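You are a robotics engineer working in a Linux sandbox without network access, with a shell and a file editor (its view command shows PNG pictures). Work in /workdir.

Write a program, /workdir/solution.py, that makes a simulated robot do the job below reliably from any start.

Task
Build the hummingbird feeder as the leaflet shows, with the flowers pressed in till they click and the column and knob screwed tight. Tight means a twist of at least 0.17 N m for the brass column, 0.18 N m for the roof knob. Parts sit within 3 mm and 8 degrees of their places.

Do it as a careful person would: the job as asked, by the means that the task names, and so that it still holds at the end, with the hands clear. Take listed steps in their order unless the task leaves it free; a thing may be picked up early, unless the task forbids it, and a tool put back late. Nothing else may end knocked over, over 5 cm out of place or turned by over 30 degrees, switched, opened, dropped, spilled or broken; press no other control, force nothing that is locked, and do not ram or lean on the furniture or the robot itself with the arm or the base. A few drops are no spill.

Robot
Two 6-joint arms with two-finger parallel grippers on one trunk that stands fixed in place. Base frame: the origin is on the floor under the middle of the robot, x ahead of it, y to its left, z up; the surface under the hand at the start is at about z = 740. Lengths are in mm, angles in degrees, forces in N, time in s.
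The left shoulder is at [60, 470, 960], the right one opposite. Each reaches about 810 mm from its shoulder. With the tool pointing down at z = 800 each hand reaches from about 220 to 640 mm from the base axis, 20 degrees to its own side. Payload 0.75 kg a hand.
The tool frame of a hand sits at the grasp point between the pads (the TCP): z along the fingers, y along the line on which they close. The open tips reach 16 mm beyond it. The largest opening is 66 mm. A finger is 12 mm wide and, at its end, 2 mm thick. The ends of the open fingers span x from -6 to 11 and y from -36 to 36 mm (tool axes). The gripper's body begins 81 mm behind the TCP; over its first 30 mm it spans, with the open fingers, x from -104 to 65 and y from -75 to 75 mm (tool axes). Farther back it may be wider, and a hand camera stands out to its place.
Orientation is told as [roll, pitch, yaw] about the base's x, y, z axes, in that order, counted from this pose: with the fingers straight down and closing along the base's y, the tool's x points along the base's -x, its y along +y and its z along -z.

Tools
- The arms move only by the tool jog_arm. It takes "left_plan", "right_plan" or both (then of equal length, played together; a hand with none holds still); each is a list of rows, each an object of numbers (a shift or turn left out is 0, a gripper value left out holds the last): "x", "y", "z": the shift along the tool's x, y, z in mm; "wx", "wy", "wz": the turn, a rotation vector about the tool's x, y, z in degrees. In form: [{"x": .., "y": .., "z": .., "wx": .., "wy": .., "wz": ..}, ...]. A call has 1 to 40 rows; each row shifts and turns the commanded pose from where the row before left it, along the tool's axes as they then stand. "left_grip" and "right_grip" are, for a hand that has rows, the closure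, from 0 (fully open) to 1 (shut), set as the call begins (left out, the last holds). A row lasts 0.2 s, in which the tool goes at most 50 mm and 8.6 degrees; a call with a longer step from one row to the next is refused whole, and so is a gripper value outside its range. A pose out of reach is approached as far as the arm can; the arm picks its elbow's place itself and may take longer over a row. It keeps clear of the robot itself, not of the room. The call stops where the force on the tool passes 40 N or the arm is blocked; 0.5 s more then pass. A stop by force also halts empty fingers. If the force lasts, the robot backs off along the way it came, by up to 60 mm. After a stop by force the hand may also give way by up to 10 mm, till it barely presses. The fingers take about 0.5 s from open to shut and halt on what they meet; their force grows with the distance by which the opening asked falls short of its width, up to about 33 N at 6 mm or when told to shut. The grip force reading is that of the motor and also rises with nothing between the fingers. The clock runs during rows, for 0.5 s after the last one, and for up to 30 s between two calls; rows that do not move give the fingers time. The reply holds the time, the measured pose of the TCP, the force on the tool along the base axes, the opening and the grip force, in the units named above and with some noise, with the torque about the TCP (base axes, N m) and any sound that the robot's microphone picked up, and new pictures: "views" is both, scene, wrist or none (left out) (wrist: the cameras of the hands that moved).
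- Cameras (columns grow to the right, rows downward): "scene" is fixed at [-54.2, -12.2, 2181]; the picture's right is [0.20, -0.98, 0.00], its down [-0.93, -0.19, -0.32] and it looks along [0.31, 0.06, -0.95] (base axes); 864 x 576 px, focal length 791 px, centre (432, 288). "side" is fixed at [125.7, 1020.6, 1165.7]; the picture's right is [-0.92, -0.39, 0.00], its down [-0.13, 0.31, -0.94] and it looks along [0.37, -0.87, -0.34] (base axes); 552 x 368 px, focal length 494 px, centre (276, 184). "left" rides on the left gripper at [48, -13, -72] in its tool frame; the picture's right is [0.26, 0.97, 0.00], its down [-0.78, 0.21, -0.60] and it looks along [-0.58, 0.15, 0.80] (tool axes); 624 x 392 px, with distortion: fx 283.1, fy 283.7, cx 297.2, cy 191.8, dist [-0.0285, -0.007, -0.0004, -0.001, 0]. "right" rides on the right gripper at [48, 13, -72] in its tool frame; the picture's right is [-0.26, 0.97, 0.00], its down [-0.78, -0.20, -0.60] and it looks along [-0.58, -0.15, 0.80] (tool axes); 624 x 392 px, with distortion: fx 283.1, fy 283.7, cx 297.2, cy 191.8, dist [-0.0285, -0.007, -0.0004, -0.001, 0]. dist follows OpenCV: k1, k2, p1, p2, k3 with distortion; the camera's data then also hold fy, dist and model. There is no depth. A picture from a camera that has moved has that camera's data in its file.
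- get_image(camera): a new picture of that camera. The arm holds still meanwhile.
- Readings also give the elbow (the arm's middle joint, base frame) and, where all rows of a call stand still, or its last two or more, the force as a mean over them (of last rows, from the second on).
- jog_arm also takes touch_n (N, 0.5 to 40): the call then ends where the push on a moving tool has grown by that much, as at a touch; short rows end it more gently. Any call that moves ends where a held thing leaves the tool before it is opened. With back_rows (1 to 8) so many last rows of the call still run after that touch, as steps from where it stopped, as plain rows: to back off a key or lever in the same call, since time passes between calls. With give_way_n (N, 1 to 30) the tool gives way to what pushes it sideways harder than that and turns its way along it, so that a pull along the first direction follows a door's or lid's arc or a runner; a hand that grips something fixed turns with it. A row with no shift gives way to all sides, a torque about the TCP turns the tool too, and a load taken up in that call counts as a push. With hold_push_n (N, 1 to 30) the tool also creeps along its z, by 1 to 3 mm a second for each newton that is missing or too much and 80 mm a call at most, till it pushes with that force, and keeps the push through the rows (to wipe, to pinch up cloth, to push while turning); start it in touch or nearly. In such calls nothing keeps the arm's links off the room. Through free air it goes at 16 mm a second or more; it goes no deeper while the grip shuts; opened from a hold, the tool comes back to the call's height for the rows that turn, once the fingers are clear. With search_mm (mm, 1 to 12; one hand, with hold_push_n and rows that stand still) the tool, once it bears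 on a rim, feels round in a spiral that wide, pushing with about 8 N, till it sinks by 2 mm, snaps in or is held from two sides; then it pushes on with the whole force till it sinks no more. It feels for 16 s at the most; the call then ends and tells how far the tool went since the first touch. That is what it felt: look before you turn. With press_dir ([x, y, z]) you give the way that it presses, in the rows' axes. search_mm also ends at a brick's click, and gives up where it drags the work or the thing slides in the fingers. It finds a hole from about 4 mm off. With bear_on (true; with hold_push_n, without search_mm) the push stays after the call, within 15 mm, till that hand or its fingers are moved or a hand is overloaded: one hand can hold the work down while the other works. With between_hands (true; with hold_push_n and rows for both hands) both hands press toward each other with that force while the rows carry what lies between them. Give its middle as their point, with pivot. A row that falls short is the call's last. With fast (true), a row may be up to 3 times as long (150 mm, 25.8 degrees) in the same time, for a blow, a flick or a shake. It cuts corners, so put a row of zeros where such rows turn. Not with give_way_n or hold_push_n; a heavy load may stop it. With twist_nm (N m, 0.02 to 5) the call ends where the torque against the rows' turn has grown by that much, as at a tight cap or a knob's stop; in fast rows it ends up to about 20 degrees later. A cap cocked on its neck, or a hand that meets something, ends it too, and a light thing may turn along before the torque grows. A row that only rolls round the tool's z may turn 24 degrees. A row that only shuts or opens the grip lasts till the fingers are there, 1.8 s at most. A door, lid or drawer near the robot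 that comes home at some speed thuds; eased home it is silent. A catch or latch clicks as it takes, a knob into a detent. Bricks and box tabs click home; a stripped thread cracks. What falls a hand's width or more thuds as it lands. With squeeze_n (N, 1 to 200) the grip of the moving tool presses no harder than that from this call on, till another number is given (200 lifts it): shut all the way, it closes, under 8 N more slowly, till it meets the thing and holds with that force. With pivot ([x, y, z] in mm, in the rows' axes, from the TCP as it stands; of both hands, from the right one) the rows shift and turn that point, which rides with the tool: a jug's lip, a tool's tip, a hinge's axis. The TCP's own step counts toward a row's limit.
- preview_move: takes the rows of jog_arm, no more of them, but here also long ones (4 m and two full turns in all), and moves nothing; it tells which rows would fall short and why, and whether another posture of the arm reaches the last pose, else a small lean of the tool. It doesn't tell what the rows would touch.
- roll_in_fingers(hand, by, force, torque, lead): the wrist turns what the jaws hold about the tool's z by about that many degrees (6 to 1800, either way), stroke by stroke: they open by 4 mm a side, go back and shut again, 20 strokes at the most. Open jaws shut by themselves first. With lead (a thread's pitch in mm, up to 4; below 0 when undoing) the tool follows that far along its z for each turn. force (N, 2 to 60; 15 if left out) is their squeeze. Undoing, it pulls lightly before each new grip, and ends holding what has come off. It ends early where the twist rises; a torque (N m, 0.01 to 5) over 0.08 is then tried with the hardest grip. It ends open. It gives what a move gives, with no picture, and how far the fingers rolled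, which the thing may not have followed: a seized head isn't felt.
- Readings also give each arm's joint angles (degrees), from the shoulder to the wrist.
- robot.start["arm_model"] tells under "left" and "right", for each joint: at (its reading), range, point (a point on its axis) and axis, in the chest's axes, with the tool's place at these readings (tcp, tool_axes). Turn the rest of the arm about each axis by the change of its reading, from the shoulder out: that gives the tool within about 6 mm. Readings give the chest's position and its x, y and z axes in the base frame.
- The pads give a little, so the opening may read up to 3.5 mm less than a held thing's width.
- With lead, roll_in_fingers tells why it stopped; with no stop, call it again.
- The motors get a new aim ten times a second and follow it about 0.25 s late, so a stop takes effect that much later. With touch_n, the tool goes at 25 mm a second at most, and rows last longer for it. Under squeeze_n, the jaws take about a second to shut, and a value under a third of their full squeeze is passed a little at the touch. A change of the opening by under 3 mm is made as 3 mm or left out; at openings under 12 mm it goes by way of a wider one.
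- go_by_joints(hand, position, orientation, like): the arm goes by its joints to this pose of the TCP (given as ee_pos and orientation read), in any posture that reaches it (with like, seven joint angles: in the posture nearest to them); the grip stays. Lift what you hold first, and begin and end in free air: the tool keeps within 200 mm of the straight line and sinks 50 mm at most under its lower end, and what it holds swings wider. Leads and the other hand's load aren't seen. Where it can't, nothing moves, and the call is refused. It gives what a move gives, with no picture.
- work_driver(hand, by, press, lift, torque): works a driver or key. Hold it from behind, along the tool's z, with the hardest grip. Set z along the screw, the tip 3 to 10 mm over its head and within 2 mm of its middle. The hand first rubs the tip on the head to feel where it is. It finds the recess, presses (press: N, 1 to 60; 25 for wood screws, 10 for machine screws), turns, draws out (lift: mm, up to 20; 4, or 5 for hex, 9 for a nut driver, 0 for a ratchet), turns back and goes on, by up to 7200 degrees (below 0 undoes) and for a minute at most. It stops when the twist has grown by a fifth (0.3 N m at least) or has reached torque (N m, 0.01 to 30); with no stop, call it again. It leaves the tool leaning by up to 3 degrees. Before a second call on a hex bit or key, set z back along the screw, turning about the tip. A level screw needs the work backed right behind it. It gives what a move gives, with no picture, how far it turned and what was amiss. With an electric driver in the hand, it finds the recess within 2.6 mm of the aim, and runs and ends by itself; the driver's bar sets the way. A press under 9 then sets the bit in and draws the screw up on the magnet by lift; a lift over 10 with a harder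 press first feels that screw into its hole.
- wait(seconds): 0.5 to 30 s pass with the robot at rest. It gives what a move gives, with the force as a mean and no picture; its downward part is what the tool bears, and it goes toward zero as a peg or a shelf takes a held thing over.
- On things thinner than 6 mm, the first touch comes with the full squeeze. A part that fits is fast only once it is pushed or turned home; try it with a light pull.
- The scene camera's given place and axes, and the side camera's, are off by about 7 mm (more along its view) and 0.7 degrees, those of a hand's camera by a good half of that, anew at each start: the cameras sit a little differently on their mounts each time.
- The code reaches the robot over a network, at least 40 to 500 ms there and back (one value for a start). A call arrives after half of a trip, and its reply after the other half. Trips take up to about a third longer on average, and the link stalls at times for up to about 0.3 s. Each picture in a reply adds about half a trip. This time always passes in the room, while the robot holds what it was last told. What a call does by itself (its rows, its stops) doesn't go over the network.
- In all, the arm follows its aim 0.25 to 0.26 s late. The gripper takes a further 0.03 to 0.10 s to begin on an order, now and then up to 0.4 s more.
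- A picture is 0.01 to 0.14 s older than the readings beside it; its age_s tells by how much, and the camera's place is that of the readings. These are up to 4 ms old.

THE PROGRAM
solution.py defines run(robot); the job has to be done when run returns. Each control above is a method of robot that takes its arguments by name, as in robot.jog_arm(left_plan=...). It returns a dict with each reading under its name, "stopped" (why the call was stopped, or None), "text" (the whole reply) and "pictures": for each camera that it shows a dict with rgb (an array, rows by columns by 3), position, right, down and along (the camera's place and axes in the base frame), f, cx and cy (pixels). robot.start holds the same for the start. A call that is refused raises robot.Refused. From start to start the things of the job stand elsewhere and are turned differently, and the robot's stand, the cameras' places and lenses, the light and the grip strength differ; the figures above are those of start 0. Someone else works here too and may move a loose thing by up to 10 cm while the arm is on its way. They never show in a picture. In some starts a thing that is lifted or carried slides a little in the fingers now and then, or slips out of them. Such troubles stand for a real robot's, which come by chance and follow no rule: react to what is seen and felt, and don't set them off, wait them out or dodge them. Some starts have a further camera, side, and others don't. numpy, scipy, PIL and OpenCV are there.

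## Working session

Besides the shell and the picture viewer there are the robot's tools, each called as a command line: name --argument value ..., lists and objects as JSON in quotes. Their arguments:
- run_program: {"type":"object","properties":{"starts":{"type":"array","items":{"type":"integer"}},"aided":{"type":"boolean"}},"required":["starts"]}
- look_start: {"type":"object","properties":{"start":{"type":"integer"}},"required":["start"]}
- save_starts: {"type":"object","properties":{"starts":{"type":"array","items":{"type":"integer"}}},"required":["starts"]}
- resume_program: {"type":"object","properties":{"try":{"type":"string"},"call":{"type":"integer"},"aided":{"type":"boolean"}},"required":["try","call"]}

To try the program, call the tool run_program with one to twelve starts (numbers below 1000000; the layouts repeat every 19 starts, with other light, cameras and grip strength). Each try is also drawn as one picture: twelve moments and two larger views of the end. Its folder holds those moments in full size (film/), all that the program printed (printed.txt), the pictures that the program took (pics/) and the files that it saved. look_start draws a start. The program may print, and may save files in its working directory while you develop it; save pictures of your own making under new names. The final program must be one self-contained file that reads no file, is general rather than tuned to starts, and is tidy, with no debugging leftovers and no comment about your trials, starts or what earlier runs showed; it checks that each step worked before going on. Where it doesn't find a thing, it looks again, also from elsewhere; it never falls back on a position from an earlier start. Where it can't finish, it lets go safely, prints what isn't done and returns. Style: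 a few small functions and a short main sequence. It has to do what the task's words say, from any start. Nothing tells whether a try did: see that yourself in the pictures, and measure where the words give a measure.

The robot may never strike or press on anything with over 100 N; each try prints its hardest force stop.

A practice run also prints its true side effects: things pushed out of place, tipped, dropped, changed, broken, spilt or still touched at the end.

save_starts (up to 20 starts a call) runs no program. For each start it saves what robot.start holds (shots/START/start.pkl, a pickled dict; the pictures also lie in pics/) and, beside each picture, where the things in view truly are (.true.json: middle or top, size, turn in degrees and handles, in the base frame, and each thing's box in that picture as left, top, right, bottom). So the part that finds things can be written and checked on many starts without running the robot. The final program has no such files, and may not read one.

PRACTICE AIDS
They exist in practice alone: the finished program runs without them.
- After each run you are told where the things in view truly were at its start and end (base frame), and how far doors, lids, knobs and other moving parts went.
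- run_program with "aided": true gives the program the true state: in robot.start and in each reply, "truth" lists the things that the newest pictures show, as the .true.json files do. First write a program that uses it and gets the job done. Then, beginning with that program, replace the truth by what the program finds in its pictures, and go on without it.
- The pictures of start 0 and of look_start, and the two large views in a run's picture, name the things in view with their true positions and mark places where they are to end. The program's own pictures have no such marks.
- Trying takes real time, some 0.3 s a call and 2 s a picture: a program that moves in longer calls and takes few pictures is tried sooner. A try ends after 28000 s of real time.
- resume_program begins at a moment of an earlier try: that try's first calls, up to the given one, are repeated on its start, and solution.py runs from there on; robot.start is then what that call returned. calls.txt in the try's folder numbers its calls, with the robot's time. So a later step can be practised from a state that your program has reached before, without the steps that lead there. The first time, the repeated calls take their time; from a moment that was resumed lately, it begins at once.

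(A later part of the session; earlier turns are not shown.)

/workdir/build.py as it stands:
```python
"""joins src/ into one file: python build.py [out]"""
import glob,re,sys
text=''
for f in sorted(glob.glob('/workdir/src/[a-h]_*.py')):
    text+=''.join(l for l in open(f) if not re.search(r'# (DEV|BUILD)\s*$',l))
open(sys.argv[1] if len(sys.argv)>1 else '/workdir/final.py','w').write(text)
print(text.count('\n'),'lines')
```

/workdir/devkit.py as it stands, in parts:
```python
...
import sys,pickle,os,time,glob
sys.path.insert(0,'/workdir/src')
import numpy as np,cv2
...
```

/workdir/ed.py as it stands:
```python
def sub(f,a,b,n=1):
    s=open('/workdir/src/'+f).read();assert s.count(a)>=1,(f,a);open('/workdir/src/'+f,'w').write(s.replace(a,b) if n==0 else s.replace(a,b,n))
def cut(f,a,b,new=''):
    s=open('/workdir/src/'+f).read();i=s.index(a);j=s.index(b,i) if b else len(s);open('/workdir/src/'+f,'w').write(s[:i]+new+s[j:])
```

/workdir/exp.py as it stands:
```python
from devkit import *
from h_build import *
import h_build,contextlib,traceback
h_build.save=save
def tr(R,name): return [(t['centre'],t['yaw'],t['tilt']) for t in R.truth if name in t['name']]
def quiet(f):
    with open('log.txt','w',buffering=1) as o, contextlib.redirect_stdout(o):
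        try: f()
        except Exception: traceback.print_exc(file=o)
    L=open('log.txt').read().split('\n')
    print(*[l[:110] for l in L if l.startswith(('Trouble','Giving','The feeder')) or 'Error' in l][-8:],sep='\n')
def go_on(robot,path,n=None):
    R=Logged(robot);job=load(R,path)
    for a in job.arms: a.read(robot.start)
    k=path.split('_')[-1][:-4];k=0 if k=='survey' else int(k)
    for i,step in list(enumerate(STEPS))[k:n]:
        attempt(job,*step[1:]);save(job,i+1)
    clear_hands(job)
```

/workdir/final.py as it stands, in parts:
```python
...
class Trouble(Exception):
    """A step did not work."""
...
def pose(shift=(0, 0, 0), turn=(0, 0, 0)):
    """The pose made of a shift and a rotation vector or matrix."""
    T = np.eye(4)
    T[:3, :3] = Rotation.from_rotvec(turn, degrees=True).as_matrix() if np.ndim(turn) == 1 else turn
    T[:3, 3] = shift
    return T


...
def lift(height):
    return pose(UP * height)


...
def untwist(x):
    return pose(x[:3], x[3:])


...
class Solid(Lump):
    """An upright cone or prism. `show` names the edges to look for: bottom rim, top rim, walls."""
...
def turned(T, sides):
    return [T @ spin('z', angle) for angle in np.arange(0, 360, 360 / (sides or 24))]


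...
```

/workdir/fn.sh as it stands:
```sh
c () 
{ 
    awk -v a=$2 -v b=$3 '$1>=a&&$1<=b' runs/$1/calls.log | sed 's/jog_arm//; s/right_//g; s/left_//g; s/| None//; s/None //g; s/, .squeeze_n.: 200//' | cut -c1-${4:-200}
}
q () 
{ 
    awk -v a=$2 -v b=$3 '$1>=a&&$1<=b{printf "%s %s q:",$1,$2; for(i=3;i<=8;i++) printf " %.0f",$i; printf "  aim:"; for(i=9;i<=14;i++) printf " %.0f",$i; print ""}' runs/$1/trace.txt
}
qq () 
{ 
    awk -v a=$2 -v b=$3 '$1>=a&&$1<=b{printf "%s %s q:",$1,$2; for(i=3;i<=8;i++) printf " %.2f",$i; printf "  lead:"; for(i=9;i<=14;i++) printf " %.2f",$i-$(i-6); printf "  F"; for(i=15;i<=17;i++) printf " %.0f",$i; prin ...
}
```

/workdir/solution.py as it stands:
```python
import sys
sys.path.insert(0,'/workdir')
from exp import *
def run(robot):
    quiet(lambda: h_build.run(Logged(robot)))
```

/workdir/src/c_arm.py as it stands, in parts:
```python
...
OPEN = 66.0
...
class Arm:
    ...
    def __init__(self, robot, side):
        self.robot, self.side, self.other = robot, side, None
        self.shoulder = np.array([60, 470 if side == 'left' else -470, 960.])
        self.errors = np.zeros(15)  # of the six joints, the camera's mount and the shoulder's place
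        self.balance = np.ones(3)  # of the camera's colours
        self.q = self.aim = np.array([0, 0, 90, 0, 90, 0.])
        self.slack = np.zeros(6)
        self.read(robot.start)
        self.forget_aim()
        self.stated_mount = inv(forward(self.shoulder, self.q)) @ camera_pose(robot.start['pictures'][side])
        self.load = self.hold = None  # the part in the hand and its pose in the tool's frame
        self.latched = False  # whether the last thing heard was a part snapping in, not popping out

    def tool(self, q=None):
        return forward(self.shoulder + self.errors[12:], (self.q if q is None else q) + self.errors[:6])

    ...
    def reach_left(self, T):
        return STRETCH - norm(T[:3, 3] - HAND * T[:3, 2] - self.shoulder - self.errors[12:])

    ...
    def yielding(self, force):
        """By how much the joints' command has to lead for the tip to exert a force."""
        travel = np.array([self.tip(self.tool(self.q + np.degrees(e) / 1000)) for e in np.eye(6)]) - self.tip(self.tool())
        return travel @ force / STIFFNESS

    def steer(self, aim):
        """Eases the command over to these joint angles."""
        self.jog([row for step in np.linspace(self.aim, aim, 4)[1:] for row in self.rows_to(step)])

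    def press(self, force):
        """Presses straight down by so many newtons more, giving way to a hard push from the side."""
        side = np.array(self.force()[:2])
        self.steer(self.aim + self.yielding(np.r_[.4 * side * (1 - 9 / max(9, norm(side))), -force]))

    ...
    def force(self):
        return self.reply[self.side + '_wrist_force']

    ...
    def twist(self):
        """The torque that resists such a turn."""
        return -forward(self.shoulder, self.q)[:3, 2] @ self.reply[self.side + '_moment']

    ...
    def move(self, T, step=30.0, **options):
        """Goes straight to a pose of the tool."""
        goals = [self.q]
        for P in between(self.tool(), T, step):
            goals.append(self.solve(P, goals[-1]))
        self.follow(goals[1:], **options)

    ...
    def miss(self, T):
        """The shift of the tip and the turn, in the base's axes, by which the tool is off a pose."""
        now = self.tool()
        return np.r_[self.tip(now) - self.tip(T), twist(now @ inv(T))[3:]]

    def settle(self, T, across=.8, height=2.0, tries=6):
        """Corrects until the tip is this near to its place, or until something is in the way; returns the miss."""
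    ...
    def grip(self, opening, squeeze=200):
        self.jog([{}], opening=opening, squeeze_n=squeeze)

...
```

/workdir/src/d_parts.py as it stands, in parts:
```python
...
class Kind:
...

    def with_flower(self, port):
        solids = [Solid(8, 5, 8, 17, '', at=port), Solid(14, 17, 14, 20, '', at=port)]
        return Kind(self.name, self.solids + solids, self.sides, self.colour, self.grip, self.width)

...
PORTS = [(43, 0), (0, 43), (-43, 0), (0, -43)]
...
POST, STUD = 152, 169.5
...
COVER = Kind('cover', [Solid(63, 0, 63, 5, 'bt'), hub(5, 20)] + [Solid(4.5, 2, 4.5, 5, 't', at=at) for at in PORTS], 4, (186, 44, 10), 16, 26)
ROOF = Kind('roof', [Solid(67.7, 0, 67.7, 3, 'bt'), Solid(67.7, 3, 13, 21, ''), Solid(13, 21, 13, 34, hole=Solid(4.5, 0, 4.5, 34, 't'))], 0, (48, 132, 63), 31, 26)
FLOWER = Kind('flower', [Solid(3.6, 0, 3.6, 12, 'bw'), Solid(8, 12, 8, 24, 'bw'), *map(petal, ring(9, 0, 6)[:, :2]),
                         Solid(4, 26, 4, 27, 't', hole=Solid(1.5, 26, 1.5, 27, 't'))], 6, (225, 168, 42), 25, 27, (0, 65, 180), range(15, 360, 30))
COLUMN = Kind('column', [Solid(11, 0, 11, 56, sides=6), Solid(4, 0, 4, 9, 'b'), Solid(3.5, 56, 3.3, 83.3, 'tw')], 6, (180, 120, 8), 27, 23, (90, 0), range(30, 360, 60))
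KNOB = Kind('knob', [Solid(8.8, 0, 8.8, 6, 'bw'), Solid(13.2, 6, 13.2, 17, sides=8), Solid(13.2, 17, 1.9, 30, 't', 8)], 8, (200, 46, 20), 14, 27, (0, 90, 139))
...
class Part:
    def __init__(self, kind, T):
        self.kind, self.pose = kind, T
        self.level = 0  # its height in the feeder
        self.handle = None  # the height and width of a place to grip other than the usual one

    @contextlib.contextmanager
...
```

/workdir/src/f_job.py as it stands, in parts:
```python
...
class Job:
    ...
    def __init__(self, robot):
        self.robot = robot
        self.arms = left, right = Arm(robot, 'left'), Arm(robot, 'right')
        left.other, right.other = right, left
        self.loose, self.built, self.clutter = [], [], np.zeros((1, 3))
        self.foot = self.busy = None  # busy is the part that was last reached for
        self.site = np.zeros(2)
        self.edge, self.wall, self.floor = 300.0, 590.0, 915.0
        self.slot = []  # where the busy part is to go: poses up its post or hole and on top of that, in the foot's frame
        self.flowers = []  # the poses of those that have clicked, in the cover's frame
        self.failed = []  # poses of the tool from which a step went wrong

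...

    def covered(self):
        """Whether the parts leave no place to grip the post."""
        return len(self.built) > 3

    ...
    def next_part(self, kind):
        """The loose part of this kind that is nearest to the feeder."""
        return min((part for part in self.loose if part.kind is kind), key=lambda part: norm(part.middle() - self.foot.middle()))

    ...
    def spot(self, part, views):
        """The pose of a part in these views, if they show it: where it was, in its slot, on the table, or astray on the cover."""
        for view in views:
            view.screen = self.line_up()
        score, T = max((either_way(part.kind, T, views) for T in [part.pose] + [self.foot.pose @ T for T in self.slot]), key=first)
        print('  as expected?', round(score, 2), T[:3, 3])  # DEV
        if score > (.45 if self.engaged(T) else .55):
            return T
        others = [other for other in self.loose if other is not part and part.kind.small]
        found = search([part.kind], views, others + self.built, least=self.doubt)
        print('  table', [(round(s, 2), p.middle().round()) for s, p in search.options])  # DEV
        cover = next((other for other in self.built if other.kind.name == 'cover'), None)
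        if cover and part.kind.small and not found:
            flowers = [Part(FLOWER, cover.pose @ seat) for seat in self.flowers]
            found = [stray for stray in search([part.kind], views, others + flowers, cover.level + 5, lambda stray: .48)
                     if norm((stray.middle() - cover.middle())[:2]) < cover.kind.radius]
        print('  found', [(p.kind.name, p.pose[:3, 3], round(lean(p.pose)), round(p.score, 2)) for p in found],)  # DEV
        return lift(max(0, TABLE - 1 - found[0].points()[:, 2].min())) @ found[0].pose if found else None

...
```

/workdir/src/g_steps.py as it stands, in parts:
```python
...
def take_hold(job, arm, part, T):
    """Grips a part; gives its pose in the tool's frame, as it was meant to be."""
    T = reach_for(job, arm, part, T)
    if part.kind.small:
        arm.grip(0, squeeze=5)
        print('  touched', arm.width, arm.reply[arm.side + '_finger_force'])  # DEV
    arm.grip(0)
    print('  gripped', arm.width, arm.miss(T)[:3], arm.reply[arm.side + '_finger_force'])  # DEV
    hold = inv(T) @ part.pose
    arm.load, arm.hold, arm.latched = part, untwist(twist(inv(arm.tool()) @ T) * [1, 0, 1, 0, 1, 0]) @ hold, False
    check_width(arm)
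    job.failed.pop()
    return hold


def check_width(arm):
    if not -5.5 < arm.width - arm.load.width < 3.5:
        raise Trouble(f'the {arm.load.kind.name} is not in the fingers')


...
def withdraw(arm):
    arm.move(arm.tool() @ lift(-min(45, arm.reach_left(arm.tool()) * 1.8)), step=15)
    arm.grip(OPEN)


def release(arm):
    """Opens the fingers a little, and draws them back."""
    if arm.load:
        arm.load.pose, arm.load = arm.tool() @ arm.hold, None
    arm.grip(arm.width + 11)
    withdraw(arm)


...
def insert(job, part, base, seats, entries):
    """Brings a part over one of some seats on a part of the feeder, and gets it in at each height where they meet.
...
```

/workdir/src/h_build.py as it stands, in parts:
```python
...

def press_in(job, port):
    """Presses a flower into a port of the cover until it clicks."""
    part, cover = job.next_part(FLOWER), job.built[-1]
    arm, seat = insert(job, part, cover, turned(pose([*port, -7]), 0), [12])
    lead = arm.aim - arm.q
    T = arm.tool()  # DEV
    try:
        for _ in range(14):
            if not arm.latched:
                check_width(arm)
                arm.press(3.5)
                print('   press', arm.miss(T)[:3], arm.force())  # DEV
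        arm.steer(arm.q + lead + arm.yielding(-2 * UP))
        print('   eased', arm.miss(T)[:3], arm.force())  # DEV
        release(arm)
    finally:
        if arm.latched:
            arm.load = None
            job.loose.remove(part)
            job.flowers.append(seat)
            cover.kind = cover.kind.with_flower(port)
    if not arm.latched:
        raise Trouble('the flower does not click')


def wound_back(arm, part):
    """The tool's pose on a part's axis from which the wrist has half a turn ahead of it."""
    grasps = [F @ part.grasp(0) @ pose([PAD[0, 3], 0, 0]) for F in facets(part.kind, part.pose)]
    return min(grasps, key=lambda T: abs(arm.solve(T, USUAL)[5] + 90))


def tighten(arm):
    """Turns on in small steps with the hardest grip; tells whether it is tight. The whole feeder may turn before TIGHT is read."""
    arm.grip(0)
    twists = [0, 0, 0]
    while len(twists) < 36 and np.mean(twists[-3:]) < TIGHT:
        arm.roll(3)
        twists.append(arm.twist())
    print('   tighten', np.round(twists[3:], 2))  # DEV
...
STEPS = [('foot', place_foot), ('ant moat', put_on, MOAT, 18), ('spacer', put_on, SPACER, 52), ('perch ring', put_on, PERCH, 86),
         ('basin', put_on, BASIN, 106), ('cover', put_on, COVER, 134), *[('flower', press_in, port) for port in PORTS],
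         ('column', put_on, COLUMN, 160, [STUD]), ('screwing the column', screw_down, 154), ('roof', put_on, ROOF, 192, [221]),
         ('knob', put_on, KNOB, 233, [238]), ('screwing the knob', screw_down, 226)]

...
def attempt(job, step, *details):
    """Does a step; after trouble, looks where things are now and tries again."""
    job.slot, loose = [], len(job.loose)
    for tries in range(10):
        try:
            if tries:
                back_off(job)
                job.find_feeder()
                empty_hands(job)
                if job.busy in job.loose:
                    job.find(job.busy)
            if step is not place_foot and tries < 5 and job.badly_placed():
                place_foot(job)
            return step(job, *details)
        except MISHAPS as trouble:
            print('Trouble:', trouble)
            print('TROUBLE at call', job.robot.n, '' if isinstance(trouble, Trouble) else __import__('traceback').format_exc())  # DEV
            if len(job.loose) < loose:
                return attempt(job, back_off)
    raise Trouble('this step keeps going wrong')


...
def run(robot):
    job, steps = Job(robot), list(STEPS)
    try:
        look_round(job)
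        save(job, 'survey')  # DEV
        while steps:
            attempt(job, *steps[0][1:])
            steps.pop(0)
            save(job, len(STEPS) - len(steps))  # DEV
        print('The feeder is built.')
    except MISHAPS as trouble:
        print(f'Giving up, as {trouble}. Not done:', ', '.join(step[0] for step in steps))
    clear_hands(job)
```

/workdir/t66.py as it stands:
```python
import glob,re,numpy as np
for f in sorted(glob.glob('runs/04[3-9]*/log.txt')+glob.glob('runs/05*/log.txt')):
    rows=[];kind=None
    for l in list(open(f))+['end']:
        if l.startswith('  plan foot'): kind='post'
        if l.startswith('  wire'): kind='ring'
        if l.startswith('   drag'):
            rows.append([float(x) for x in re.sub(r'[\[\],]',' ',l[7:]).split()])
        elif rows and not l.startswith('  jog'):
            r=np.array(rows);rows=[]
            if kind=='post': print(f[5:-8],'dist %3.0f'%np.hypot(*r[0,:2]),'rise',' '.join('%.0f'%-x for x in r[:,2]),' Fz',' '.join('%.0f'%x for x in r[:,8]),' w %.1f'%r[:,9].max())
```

```bash
cd /workdir; cat > /tmp/e.py <<'EOF'
import sys; sys.path.insert(0,'/workdir')
from ed import *
sub('c_arm.py',"        self.latched = False  # whether the last thing heard was a part snapping in, not popping out\n","        self.clicks = 0  # how many more parts were heard to snap in than to pop out\n")
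sub('c_arm.py',"""        for sound in re.findall(r'\\b(snap|click|pop)\\b', reply['text']):
            self.latched = sound != 'pop'
""","""        self.clicks += sum(-1 if sound == 'pop' else 1 for sound in re.findall(r'\\b(snap|click|pop)\\b', reply['text']))
""")
sub('g_steps.py',"arm.load, arm.hold, arm.latched = part, untwist(twist(inv(arm.tool()) @ T) * [1, 0, 1, 0, 1, 0]) @ hold, False","arm.load, arm.hold = part, untwist(twist(inv(arm.tool()) @ T) * [1, 0, 1, 0, 1, 0]) @ hold")
sub('g_steps.py',"""    arm.move(arm.tool() @ lift(-min(45, arm.reach_left(arm.tool()) * 1.8)), step=15)
    arm.grip(OPEN)
""","""    T = arm.tool() @ lift(-min(45, arm.reach_left(arm.tool()) * 1.8))
    arm.move(T, step=15)
    arm.settle(T, 12, 14, tries=2)
    arm.grip(OPEN)
""")
sub('d_parts.py',"""    def with_flower(self, port):
        solids = [Solid(8, 5, 8, 17, '', at=port), Solid(14, 17, 14, 20, '', at=port)]
""","""    def with_flowers(self, ports):
        solids = [solid for at in ports for solid in (Solid(8, 5, 8, 17, '', at=at), Solid(14, 17, 14, 20, '', at=at))]
""")
sub('d_parts.py',"""        self.level = 0  # its height in the feeder
""","""        self.level = 0  # its height in the feeder
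        self.presses = 0  # how often it was pressed to make it click
""")
sub('f_job.py',"self.flowers = []  # the poses of those that have clicked, in the cover's frame","self.flowers = {}  # by port, the poses of those that are pressed in, in the cover's frame")
sub('f_job.py',"for seat in self.flowers]","for seat in self.flowers.values()]")
sub('f_job.py',"""    def covered(self):
""","""    def clicks(self):
        return sum(arm.clicks for arm in self.arms)

    def covered(self):
""")
cut('h_build.py','def press_in(job, port):','def wound_back','''def press_in(job, port):
    """Presses a flower into a port of the cover until it clicks, or for the third time as hard as the arm can."""
    part, cover, clicks = job.next_part(FLOWER), job.built[-1], min(job.clicks(), len(job.flowers))
    arm, seat = insert(job, part, cover, turned(pose([*port, -7]), 0), [12])
    lead, slack = arm.aim - arm.q, arm.slack
    T = arm.tool()  # DEV
    try:
        for _ in range(14):
            if job.clicks() <= clicks:
                check_width(arm)
                arm.press(3.5)
                print('   press', arm.miss(T)[:3], arm.force())  # DEV
        arm.steer(arm.q + lead + arm.yielding(-2 * UP))
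        arm.slack = slack
        print('   eased', arm.miss(T)[:3], arm.force())  # DEV
        release(arm)
    finally:
        arm.load, part.pose, part.presses = None, cover.pose @ seat, part.presses + 1
        if job.clicks() > clicks or part.presses > 2:
            job.loose.remove(part)
            job.flowers[port] = seat
            cover.kind = COVER.with_flowers(job.flowers)
    if part in job.loose:
        raise Trouble('the flower does not click')


def press_again(job):
    """Presses the flowers once more, one by one, while one is heard to have popped out."""
    cover = job.built[-1]
    for port in PORTS:
        if job.clicks() < len(PORTS):
            part = Part(FLOWER, cover.pose @ job.flowers.pop(port))
            part.presses, cover.kind, job.slot = 2, COVER.with_flowers(job.flowers), [inv(job.foot.pose) @ part.pose] * 2
            job.loose.append(part)
            attempt(job, press_in, port)


''')
sub('h_build.py',"""*[('flower', press_in, port) for port in PORTS],
         ('column', put_on, COLUMN, 160, [STUD]), ('screwing the column', screw_down, 154), ('roof', put_on, ROOF, 192, [221]),
         ('knob', put_on, KNOB, 233, [238]), ('screwing the knob', screw_down, 226)]""","""*[('flower', press_in, port) for port in PORTS],
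         ('checking the flowers', press_again), ('column', put_on, COLUMN, 160, [STUD]), ('screwing the column', screw_down, 154),
         ('roof', put_on, ROOF, 192, [221]), ('knob', put_on, KNOB, 233, [238]), ('screwing the knob', screw_down, 226)]""")
sub('h_build.py',"    job.slot, loose = [], len(job.loose)\n","    loose = len(job.loose)\n")
sub('h_build.py',"""            attempt(job, *steps[0][1:])
""","""            job.slot = []
            attempt(job, *steps[0][1:])
""")
sub('h_build.py',"        print('The feeder is built.')","        print('The feeder is built.' if job.clicks() >= len(PORTS) else 'Not done: a flower was not heard to click.')")
EOF
python /tmp/e.py; sed -i 's/        attempt(job,\*step\[1:\])/        job.slot=[];attempt(job,*step[1:])/' exp.py; cat devkit.py | head -80; grep -n "track\|top " runs/050_start64/log.txt | tail -3; ls runs/050_start64 runs/050_start64/film
```

```text
"""dev harness: logging robot wrapper, checkpoints, overlays"""
import sys,pickle,os,time,glob
sys.path.insert(0,'/workdir/src')
import numpy as np,cv2
np.set_printoptions(precision=2,suppress=True,linewidth=220)
CAP=1800
class Logged:
    def __init__(s,robot,n0=0):
        s._r=robot;s.start=robot.start;s.Refused=robot.Refused;s.n=n0;s.f=open('calls.log','w');s.truth=robot.start.get('truth');s.clock=robot.start['clock']
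    def note(s,arm,rep):
        if arm.side+'_moment' in rep:
            with open('trace.txt','a') as f: print(s.n,int(arm.side=='left'),*arm.q,*arm.aim,*rep[arm.side+'_wrist_force'],*rep[arm.side+'_moment'],file=f)
    def remarks(s,rep):
        return ' / '.join(l for l in rep['text'].split('\n') if not l.startswith(('left_','right_','clock','chest','left joints','right joints','truth','stops so far')))
    def __getattr__(s,name):
        if name.startswith('_'): raise AttributeError(name)
        def f(**kw):
            if s.n>CAP: raise RuntimeError('call cap')
            s.n+=1;rep=getattr(s._r,name)(**kw);s.clock=rep.get('clock',s.clock)
            if rep.get('truth'): s.truth=rep['truth']
            h=kw.get('hand') or kw.get('camera') or ('left' if 'left_plan' in kw else 'right')
            k={a:(len(b) if a.endswith('_plan') else b) for a,b in kw.items()}
            print(s.n,round(s.clock,1),name,k,'|',*[rep.get(h+x) for x in('_ee_pos','_orientation','_wrist_force','_moment','_width','_finger_force')],'|',rep.get('stopped'),s.remarks(rep),file=s.f,flush=True)
            return rep
        return f
def save(job,name):
    r=job.robot
    import d_parts as D
    class P(pickle.Pickler):
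        def persistent_id(s,o): return 'robot' if o is r else o.name if type(o).__name__=='Kind' and o in D.KINDS else None
    for a in job.arms: a.reply={k:v for k,v in a.reply.items() if k!='pictures'}
    if name!='survey': job.views=None
    P(open(f'state_{name}.pkl','wb')).dump((r.n,job));print('== checkpoint',name,'call',r.n,'t',round(r.clock))
def load(robot,path):
    import d_parts as D
    KN={k.name:k for k in vars(D).values() if isinstance(k,D.Kind)}
    class U(pickle.Unpickler):
        def persistent_load(s,k): return robot if k=='robot' else KN[k]
    n,job=U(open(path,'rb')).load()
    if robot is not None: robot.n=n
    for v in list(getattr(job,'views',None) or [])+list(getattr(job,'shots',None) or []):
        if hasattr(v,'others'): v.other_hand=v.others[0]
        if not hasattr(v,'screen'): v.screen=[]
    for p in job.loose+job.built: p.handle=None
    for a in job.arms:
        if not hasattr(a,'balance'):
            import b_vision as B
            sv=job if getattr(job,'views',None) else None
            if sv is None:
                f=os.path.join(os.path.dirname(path),'state_survey.pkl');sv=U(open(f,'rb')).load()[1] if os.path.exists(f) else None
            a.balance=B.colour_balance([v for v in sv.views if v.arm.side==a.side]) if sv else np.ones(3,np.float32)
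    return job
def overlay(view,items,name=None,scale=2):
    from a_geometry import apply
    im=cv2.resize(view.rgb,None,fx=scale,fy=scale,interpolation=cv2.INTER_CUBIC)
    for S,T in items:
        X,U,N=view.outline(S,T,[o for o in items if o[0] is not S])
        for u in U: cv2.circle(im,tuple((((u+.5)*scale-.5)*16).astype(int)),12,(0,255,255),-1,cv2.LINE_AA,4)
    if name: cv2.imwrite(name,im[...,::-1])
    return im
TN={'feeder foot':'FOOT','ant moat':'MOAT','bamboo spacer':'SPACER','perch ring':'PERCH','nectar basin':'BASIN','feeder cover':'COVER','feeder roof':'ROOF','feeder flower':'FLOWER','brass column':'COLUMN','roof knob':'KNOB'}
def truth_parts(things):
    import d_parts as D
    out=[]
    for t in things:
        if t['name'] in TN:
            k=getattr(D,TN[t['name']]);out.append(D.Part(k,D.pose(t['centre'])@D.spin('z',t['yaw'])@D.spin('y',t['tilt'])@D.lift(-t['size'][2]/2)))
    return out
def layout(n):
    import json
    th={}
    for f in sorted(glob.glob(f'/workdir/shots/{n%19}/pics/*.true.json')):
        for t in json.load(open(f))['things']: th[(t['name'],tuple(t['centre']))]=t
    return list(th.values())
def picfile(run,call):
    """picture file of a get_image call of a run (call numbers of calls.log)"""
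    calls=[int(l.split()[0]) for l in open(f'/workdir/runs/{run}/calls.log') if ' get_image ' in l]
    files=sorted((f for f in glob.glob(f'/workdir/runs/{run}/pics/*.png') if not os.path.basename(f).startswith('000')),key=lambda f:int(os.path.basename(f).split('_')[0]))
    return files[len(files)-len(calls)+calls.index(call)]
def reply_at(run,call):
245:  track [0.67] [-0.07 -0.61  0.76 -0.1  -0.15  0.17] other hold  top [0.  0.1 0.2 0.5] [0.   0.   0.   0.   0.   0.   0.   0.65 0.62]
248:  track [0.75 0.75] [-0.38 -0.17  1.02 -0.08 -0.03  0.38] other [0.4  0.83 0.08] hold  top [ 0.2 -0.   0.1  1. ] [0.   0.   0.   0.   0.   0.37 0.   0.79 0.66]
249:  top 0.66 0.7 0.1
runs/050_start64:
calls.log
calls.txt
film
film.png
log.txt
pics
printed.txt
solution.py
state_1.pkl
state_10.pkl
state_11.pkl
state_12.pkl
state_13.pkl
state_14.pkl
state_15.pkl
state_2.pkl
state_3.pkl
state_4.pkl
state_5.pkl
state_6.pkl
state_7.pkl
state_8.pkl
state_9.pkl
state_survey.pkl
trace.txt

runs/050_start64/film:
00_0s.png
01_50s.png
02_97s.png
03_187s.png
04_293s.png
05_427s.png
06_545s.png
07_750s.png
08_1034s.png
09_1278s.png
10_1496s.png
11_1668s.png
```

View /workdir/runs/050_start64/film.png

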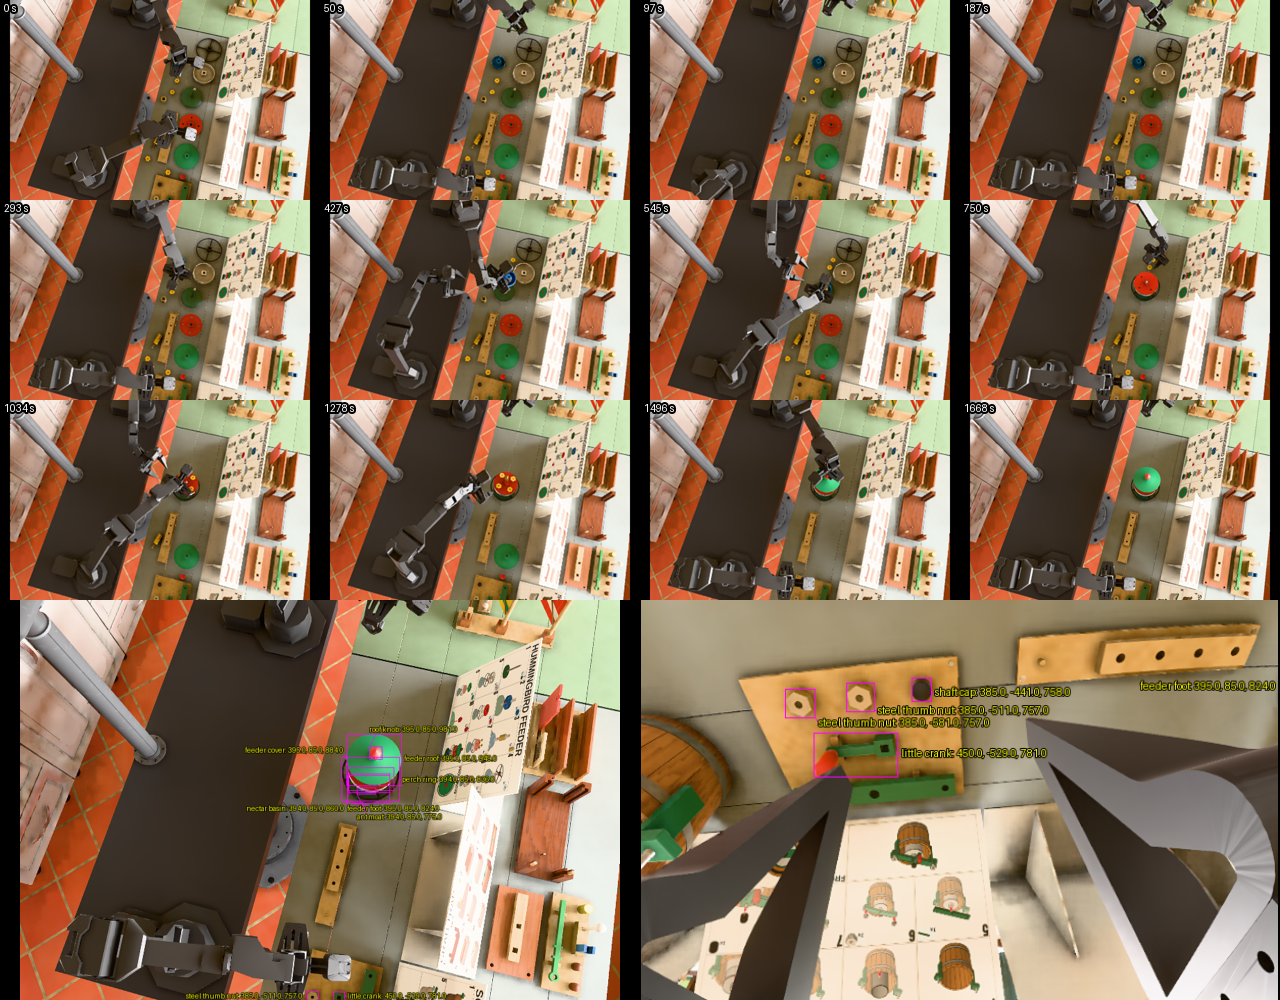

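```bash
cd /workdir; grep -c "snap" runs/050_start64/calls.log; grep -n "Trouble\|TROUBLE\|checkpoint" runs/050_start63/log.txt | cut -c1-200; grep -n "Trouble\|TROUBLE" runs/050_start6[0-2,4-5]/log.txt | cut -c1-200; python t66.py 050 2>&1 | tail -20
```

```text
4
2:== checkpoint survey call 38 t 110
25:Trouble: the left hand was stopped: stopped in row 4 (left hand): the arm was blocked; the commanded pose is now the measured one
26:TROUBLE at call 102 
42:== checkpoint 1 call 140 t 313
53:== checkpoint 2 call 179 t 389
68:== checkpoint 3 call 255 t 498
79:== checkpoint 4 call 300 t 569
91:== checkpoint 5 call 341 t 642
102:== checkpoint 6 call 380 t 705
119:== checkpoint 7 call 424 t 784
160:== checkpoint 8 call 641 t 1081
178:== checkpoint 9 call 692 t 1176
195:== checkpoint 10 call 730 t 1246
212:== checkpoint 11 call 780 t 1327
238:== checkpoint 12 call 871 t 1473
248:Trouble: the roof does not sit at its place
249:TROUBLE at call 903 
260:== checkpoint 13 call 950 t 1657
271:== checkpoint 14 call 979 t 1714
302:== checkpoint 15 call 1103 t 1897
runs/050_start60/log.txt:52:Trouble: the left hand was stopped: stopped in row 1 (left hand): the held thing left the tool; the commanded pose is now the measured one
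runs/050_start60/log.txt:53:TROUBLE at call 214 
runs/050_start61/log.txt:34:Trouble: the feeder is not where it was
runs/050_start61/log.txt:35:TROUBLE at call 110 
runs/050_start62/log.txt:55:Trouble: the left hand was stopped: stopped in row 7 (left hand): the held thing left the tool; the commanded pose is now the measured one
runs/050_start62/log.txt:56:TROUBLE at call 211 
048_start52 dist  96 rise 1 2 2 2 3 2  Fz -8 -7 -7 -6 -8 -7  w 11.8
048_start53 dist 128 rise -0 0 0 1 0 1 1 7 18 11 7 5 5  Fz -9 -3 -3 -4 -4 -5 -7 -15 -13 -12 -14 -13 -10  w 12.2
049_start48 dist  81 rise -0 18 10 4 2  Fz -10 -14 -12 -14 -14  w 11.9
049_start54 dist 116 rise -0 0 3 1 1 0 -0  Fz -8 1 1 1 -1 -5 -5  w 11.8
049_start55 dist 142 rise 0 1 5 9 15 16 14 2 2 5  Fz -9 -3 -2 2 5 10 11 10 14 12  w 14.7
049_start56 dist 162 rise 1 1 1 1 1 1 2 2  Fz -12 3 2 2 -5 -2 -8 -8  w 11.8
049_start57 dist 149 rise -1 -1 -1 -1 -1 -0 -0 -1 6 6 4 3 3  Fz -9 -4 -6 -6 -6 -8 -9 -11 -14 -12 -13 -13 -14  w 12.0
049_start58 dist 114 rise 1 1 1 1 2 2  Fz -9 1 2 -1 -2 -7  w 11.8
049_start59 dist 109 rise 1 1 1 1 1 1 1 2 8 5 3 4 3  Fz -9 -6 -5 -6 -7 -7 -9 -13 -14 -14 -14 -13 -13  w 12.0
049_start60 dist  50 rise 1 1 0 1 1  Fz -8 2 3 4 -6  w 14.6
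050_start55 dist 135 rise -1 -0 1 2 2 2 2 2 2 1 -0  Fz -10 -7 -8 -13 -11 -12 -11 -11 -13 -9 -11  w 12.0
050_start60 dist  48 rise 1 1 0 1 5  Fz -10 2 -3 -10 -13  w 12.0
050_start61 dist 167 rise -1 -1 -0 -0 0 0 -0 0 0 6 1 1 0 0  Fz -9 -3 -7 -9 -10 -10 -10 -12 -13 -14 -11 -12 -9 -8  w 12.0
050_start61 dist  58 rise -0 -0 0 0 0 0 0 1 3 8 3 3 3 3 3 3 3  Fz -12 -7 -11 -9 -10 -8 -9 -6 -15 -12 -10 -11 -10 -10 -10 -8 -10  w 12.0
050_start62 dist  65 rise 0 1 2 4 2 2  Fz -10 -3 -8 -11 -14 -7  w 12.0
050_start63 dist 140 rise 1 0 1 0 0  Fz -10 -3 -4 -5 -5  w 11.9
050_start63 dist  81 rise -0 -0 1 1 2 2 1  Fz -10 -1 -4 -6 -7 -10 -7  w 11.9
050_start64 dist  57 rise 0 -0 -0 0 4 2  Fz -9 2 -1 -5 -15 -14  w 12.6
050_start65 dist 120 rise -0 -0 -0 -0 -0 0 2 6 2 1 1 1  Fz -9 -4 -5 -9 -10 -10 -14 -13 -13 -11 -10 -11  w 12.0
050_start66 dist 192 rise 0 2 3 3 3 3 3 2 3 2 1 1 2 2  Fz -10 -12 -7 -9 -6 -11 -8 -8 -11 -8 -10 -8 -10 -9  w 11.9
```

```bash
cd /workdir; sed -n 12,42p runs/050_start63/log.txt | cut -c1-220; . fn.sh; c 050_start63 94 106 220; sed -n 119,160p runs/050_start63/log.txt | cut -c1-250; sed -n 238,260p runs/050_start63/log.txt | cut -c1-250
```

```text
  touched 26.9 6.5
  gripped 26.2 [-0.72  1.51 -2.84] 32.2
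  hold [-1.01  0.05  0.84  0.06  4.17  0.06] 0.7 26.2
  set down [ 1.44 -0.49 -0.06 -0.12 -0.37 -0.29] [-5.2, -0.6, 20.8]
  plan foot left tilt 30 final [334.  35. 740.] cost 5 here 1
  track [0.61] [ 2.49  1.01 -0.85  0.26  0.04  0.09] other hold  top [ 0.  -0.  -0.4  1.3] [0.61]
  gripped 11.9 [0.49 0.17 0.08] 32.4
   drag [-139.8   11.2   -0.6   -3.1    1.1 -132.3] [-3.5, 5.8, -10.1] 11.9
   drag [-134.1   12.2   -0.1   -2.1    0.6 -121.4] [13.2, -14.8, -2.8] 11.9
   drag [-117.9   13.    -0.6   -3.2    0.1 -108.6] [14.7, -17.9, -4.1] 11.9
   drag [-100.7   11.5   -0.2   -4.1    0.1  -95.5] [15.2, -21.7, -4.9] 11.9
   drag [-85.6   9.3  -0.   -4.7  -0.3 -82.9] [15.3, -21.8, -5.4] 11.9
  jog: left stopped in row 4 (left hand): the arm was blocked; the commanded pose is now the measured one
Trouble: the left hand was stopped: stopped in row 4 (left hand): the arm was blocked; the commanded pose is now the measured one
TROUBLE at call 102 
  found feeder [417.44  22.83 739.91] 30.0 0.58
  track [0.65 0.66] [ 0.71  0.97 -1.11  0.03  0.13  0.09] other [-0.08 -1.25  0.08] [-0.44 -0.61 -0.25] [-0.76 -0.11  0.64] hold  top [ 0.  -0.  -0.5  1.4] [0.66]
  site [418.15  23.81] -> [334.49  35.  ] [514. 575.] 20.0 room 84.0
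  plan foot right tilt 30 final [334.  35. 740.] cost 3 here 0
  track [0.59] [ 2.32  1.1  -0.47  0.2   0.02  0.09] other hold  top [-0.  -0.  -0.2  1.4] [0.59]
  gripped 11.9 [-0.12  0.02  0.54] 33.1
   drag [-80.   14.8   0.4   0.8  -0.8  17.8] [-4.6, -7.9, -10.2] 11.9
   drag [-80.7  13.    0.    0.3  -0.   15.6] [11.4, 11.0, -1.0] 11.9
   drag [-65.9  15.8  -1.2   1.1  -0.3  12.9] [12.1, 8.6, -4.4] 11.9
   drag [-48.5  14.5  -1.4   2.   -0.6   9.7] [10.3, 8.2, -6.5] 11.9
   drag [-30.8  10.6  -1.8   2.4  -1.    6.1] [10.6, 7.2, -7.2] 11.9
   drag [-12.1   4.6  -1.9   2.7  -0.9   3.2] [8.5, 7.6, -10.3] 11.9
   drag [-2.5  1.5 -1.4  2.7 -1.2  0.5] [8.2, 7.1, -7.3] 11.9
  rebase left [-0.8  0.9 -1.8  1.4  0.8  0.3]
  track [0.69 0.69] [-1.18 -1.01  0.66  0.09  0.2  -0.03] other [ 0.96  2.4  -1.64] hold  top [ 0.   0.   0.3 -0.5] [0.69]
== checkpoint 1 call 140 t 313
94 232.9  {'plan': 1} | [479.8, 2.7, 853.6] [-3.2, -31.3, -0.7] [1.0, 0.6, -4.4] [-0.53, -0.17, -0.08] 11.9 33.9  
95 233.8  {'plan': 1} | [479.1, 3.6, 853.5] [-3.1, -31.0, -0.4] [-0.9, 2.5, -5.9] [-0.42, -0.24, 0.03] 11.9 33.4  
96 234.7  {'plan': 1} | [478.1, 4.4, 853.6] [-2.8, -30.6, -0.4] [-2.5, 3.1, -7.6] [-0.38, -0.25, -0.02] 11.9 33.3  
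97 235.6  {'plan': 1} | [477.1, 5.3, 854.7] [-2.1, -30.2, -1.0] [-3.5, 5.8, -10.1] [-0.21, -0.23, -0.08] 11.9 33.2  
98 237.0  {'plan': 4} | [469.4, 5.5, 854.8] [-2.6, -30.9, -11.7] [13.2, -14.8, -2.8] [-0.24, 0.01, 0.25] 11.9 32.4  
99 238.4  {'plan': 4} | [455.0, 4.8, 855.8] [-2.3, -30.2, -24.3] [14.7, -17.9, -4.1] [-0.1, 0.07, 0.11] 11.9 33.1  
100 239.9  {'plan': 4} | [439.7, 5.9, 855.6] [-1.6, -29.5, -37.3] [15.2, -21.7, -4.9] [0.06, -0.07, 0.0] 11.9 33.0  
101 241.3  {'plan': 4} | [426.8, 8.7, 855.1] [-1.3, -28.8, -49.5] [15.3, -21.8, -5.4] [0.24, -0.29, -0.16] 11.9 33.6  
102 242.8  {'plan': 4} | [419.8, 13.6, 853.3] [-1.4, -27.8, -58.2] [-4.6, 4.5, 8.0] [0.26, -0.09, -0.19] 12.2 32.9 | stopped in row 4 (left hand): the arm was blocked; the commanded pose is now the measured one stopped i
103 243.9  {'plan': 1, 'grip': 0.6484848484848484} | [420.5, 12.7, 854.0] [-1.7, -28.1, -57.2] [0.2, -0.5, 0.8] [0.15, 0.11, -0.01] 23.1 0.1  
104 245.3  {'plan': 4} | [413.8, 30.6, 891.6] [-1.9, -28.1, -56.7] [5.7, -6.1, -3.4] [-0.1, -0.07, -0.01] 23.1 0.0  
105 246.8  {'plan': 1, 'grip': 0.0} | [413.2, 32.6, 891.4] [-1.8, -28.0, -56.4] [6.5, -5.6, -1.9] [0.07, 0.12, -0.02] 65.8 0.1  
106 248.9  {'plan': 7, 'grip': 0.0} | [411.5, 34.3, 945.9] [-1.8, -27.3, -56.5] [0.3, 0.5, -3.3] [-0.09, -0.08, 0.03] 65.8 0.1  
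== checkpoint 7 call 424 t 784
  plan flower left tilt 0 final [311.  68. 876.] cost 0 here 0
  seen [-0.93 -0.33  0.29 -0.02 -0.02  0.31] 0.68 0.75
  touched 26.9 6.8
  gripped 26.2 [-1.47 -0.32 -0.23] 31.0
  hold [-0.12  0.   -0.15  0.14  2.33 -0.01] 0.67 26.2
  track [0.54 0.6  0.6 ] [-2.24 -0.47 -1.2  -0.03 -0.05  0.52] other [1.76 0.39 2.15] [-1.42  0.95  2.32] hold [-0.24  0.    0.42  0.45 -1.05  0.08] top [0.1 0.2 0.4 1.9] [0.49 0.11 0.   0.55 0.24 0.64 0.64]
   peck [-0.5  0.3 -0.1] [-0.4  0.2 -0.3] [-0.3  0.4 -0.6] [-0.1  0.4 -0.9] [0.1, 2.5, 14.9]
   peck [ 1.2 -1.7 -0.7] [ 1.4 -1.7 -0.9] [0.6, -1.9, 14.4]
   peck [ 0.5 -1.3  0.8] [ 0.7 -1.3 -0.8] [ 0.8 -1.2 -0.9] [ 0.9 -1.1 -1. ] [-1.7, 3.8, 8.9]
   peck [-0.2 -0.2  2. ] [-0.3 -0.2 -0.9] [-0.2 -0.3 -1.1] [-0.1 -0.2 -1.2] [-0.1, -0.4, 10.5]
   peck [ 0.8 -1.8 -0.1] [ 0.8 -1.6 -1.2] [ 0.8 -1.5 -1.2] [ 0.8 -1.5 -1.3] [2.8, -3.7, 15.4]
   peck [ 0.6 -2.  -0.7] [ 0.8 -2.2 -0.9] [0.3, 0.7, 18.2]
   peck [ 0.5 -0.5  1. ] [ 0.   0.3 -0.7] [ 0.1  0.3 -0.9] [ 0.1  0.3 -1.2] [-1.7, 3.2, 8.1]
   peck [ 0.9 -1.8 -0.5] [ 1.  -1.9 -0.9] [ 1.  -1.9 -1. ] [ 1.1 -1.9 -1. ] [0.1, -2.0, 13.9]
   peck [ 0.  -0.5 -0.8] [ 0.  -0.6 -1. ] [ 0.  -0.7 -1. ] [-0.1 -0.6 -1. ] [-0.1, 0.5, 11.3]
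   peck [ 0.8 -2.2  1. ] [ 1.  -1.9 -0.5] [ 1.2 -1.8 -0.9] [ 1.2 -1.7 -1. ] [-0.8, 0.6, 10.6]
  hold [ 0.38 -0.15 -0.82  0.06  1.07  0.04] 0.67 26.2
  track [0.62 0.63 0.6 ] [-0.4  -0.34 -1.1   0.01 -0.09  1.16] other [1.81 0.67 2.34] [-1.49  1.03  2.29] hold [-0.38  0.09  0.62  0.15 -1.74 -0.  ] top [-0.1  0.   0.3  3.5] [0.46 0.48 0.   0.57 0.36 0.7  0.66]
   peck [-0.3  0.   1.2] [ 0.  -0.5 -0.5] [-0.1 -0.5 -0.8] [-0.3 -0.2 -0.9] [-1.6, 2.4, 6.2]
   peck [-0.1  0.6  0.1] [-0.4  0.8 -0.8] [-0.4  0.7 -0.8] [-0.4  0.7 -0.9] [-2.9, 3.5, 9.0]
   peck [ 1.1 -1.2 -0.5] [ 1.2 -1.3 -0.7] [ 1.1 -1.3 -0.8] [ 1.2 -1.3 -0.8] [-0.5, -0.5, 13.8]
   peck [ 0.6 -1.   0.9] [ 0.4 -0.7 -0.8] [ 0.4 -0.7 -0.9] [ 0.3 -0.4 -0.9] [-1.8, 1.1, 6.9]
   peck [ 1.3 -1.5  2.1] [ 0.7 -0.6 -0.9] [-0.   0.7 -0.9] [-0.   0.7 -1. ] [-3.4, 3.5, 4.9]
   peck [ 2.1 -2.7  1.7] [ 2.  -2.5 -0.5] [ 1.2 -1.3 -0.5] [ 1.2 -1.4 -0.6] [0.8, -3.2, 10.7]
   peck [ 2.  -2.8  1.6] [ 1.4 -1.8 -0.6] [ 1.5 -1.8 -0.7] [ 1.4 -1.8 -0.8] [-0.3, 1.7, 7.4]
   peck [ 1.6 -2.1  0.2] [ 1.5 -1.8 -0.6] [ 1.4 -1.8 -0.7] [ 1.5 -1.7 -0.7] [0.3, 0.8, 11.2]
   peck [ 1.9 -1.7 -0.6] [ 1.9 -1.7 -0.7] [ 1.9 -1.7 -0.9] [ 2.1 -1.8 -1. ] [0.9, -2.3, 17.6]
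   peck [ 0.5 -1.6 -0.1] [ 0.4 -1.8 -0.5] [-0.4 -0.5 -2.5] [-0.6  0.7 -6.1] [-1.   1.4 -7.8] [0.2, 0.3, 1.8]
   press [ 0.91  0.66 -2.28] [2.4, -3.0, 2.5]
   press [ 0.74  0.64 -2.77] [2.5, -3.4, 6.5]
   press [ 0.97  0.61 -3.26] [0.8, 0.5, 8.6]
   press [ 1.07  0.51 -3.66] [1.2, -2.3, 10.9]
   press [ 0.97  0.61 -3.96] [3.7, -5.2, 14.1]
   press [ 0.88  0.71 -4.26] [1.3, -1.9, 14.4]
   press [ 0.79  0.51 -4.46] [2.0, -3.5, 19.8]
   press [ 0.77  0.52 -4.56] [3.7, -6.2, 22.1]
   press [ 0.57  0.48 -4.84] [2.0, -3.6, 23.9]
   press [ 0.37  0.48 -5.04] [2.9, -5.1, 26.8]
   press [ 0.28  0.44 -6.02] [2.4, -4.1, 25.8]
   eased [ 0.27  0.04 -5.46] [1.1, 0.0, 6.1]
== checkpoint 8 call 641 t 1081
== checkpoint 12 call 871 t 1473
  plan roof right tilt 25 final [333.  44. 940.] cost 8 here 3
  seen [ 0.51  0.18  0.45  0.02  0.03 -0.  ] 0.74 0.74
  gripped 24.1 [ 0.26 -0.53  0.16] 32.7
  hold [ 0.05 -0.02 -0.4   0.1   0.01 -0.05] 0.75 24.1
  track [0.66 0.71 0.74] [ 0.42 -0.2   0.89  0.18 -0.03  0.29] other [ 0.04  0.22 -2.39] [-1.57 -0.1  -1.72] hold [-0.03  0.07  0.03  0.09  0.05 -0.04] top [-0.1  0.   0.3 -0.3] [0.   0.   0.   0.41 0.   0.69 0.7  0.76]
   peck [-0.4  0.1 -3.3] [-0.4  0.1 -5.9] [-0.6 -0.4 -9.7] [0.0, 0.0, 1.0]
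  lowered 1 [ 0.34  0.84  4.16  0.14 -0.05 -0.08] [0.2, 4.0, 2.3]
  track [0.72 0.72] [ 0.95  0.98 -0.74  0.09 -0.27 -0.01] other [-1.97 -0.8  -1.7 ] hold  top [-0.1 -0.2  3.3 -0. ] [0.   0.   0.   0.   0.   0.43 0.51 0.73]
  top 0.73 0.44 3.3
Trouble: the roof does not sit at its place
TROUBLE at call 903 
  rebase left [ 0.8 -0.8  0.  -2.8 -0.2  3.4]
  found feeder [331.2   43.68 740.35] 4.0 0.53
  track [0.62 0.63] [-0.29 -0.69 -0.29  0.25  0.03  0.14] other [ 0.55 -3.07 -0.15] [1.07 0.6  1.16] [-0.04  1.5   0.78] hold  top [ 0.   0.  -0.1 -1.2] [0.65 0.78 0.   0.62 0.51 0.75 0.33]
  as expected? 0.61 [331.07  42.41 932.83]
  plan roof left tilt 0 final [331.  42. 933.] cost 21 here 5
  seen [ 0.09 -0.12 -0.69  0.06 -0.42  0.33] 0.72 0.49
  gripped 23.8 [-0.45  0.36 -0.89] 32.9
  lowered 1 [ 0.14  0.26  0.26  0.13 -0.07 -0.09] [4.1, -7.3, -0.4]
  track [0.64 0.64] [-0.    0.24 -0.18  0.15  0.21  0.  ] other [0. 0. 0.] hold  top [-0.  -0.   0.2  0. ] [0.   0.   0.   0.   0.   0.   0.43 0.65]
  top 0.65 0.47 0.2
== checkpoint 13 call 950 t 1657
```

```bash
cd /workdir; python build.py solution.py && python -c "import solution" && python -m pyflakes solution.py 2>&1 | head; grep -n "DEV\|BUILD\|open(" solution.py | head
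```

```text
1882 lines
python3.13: No module named pyflakes
```

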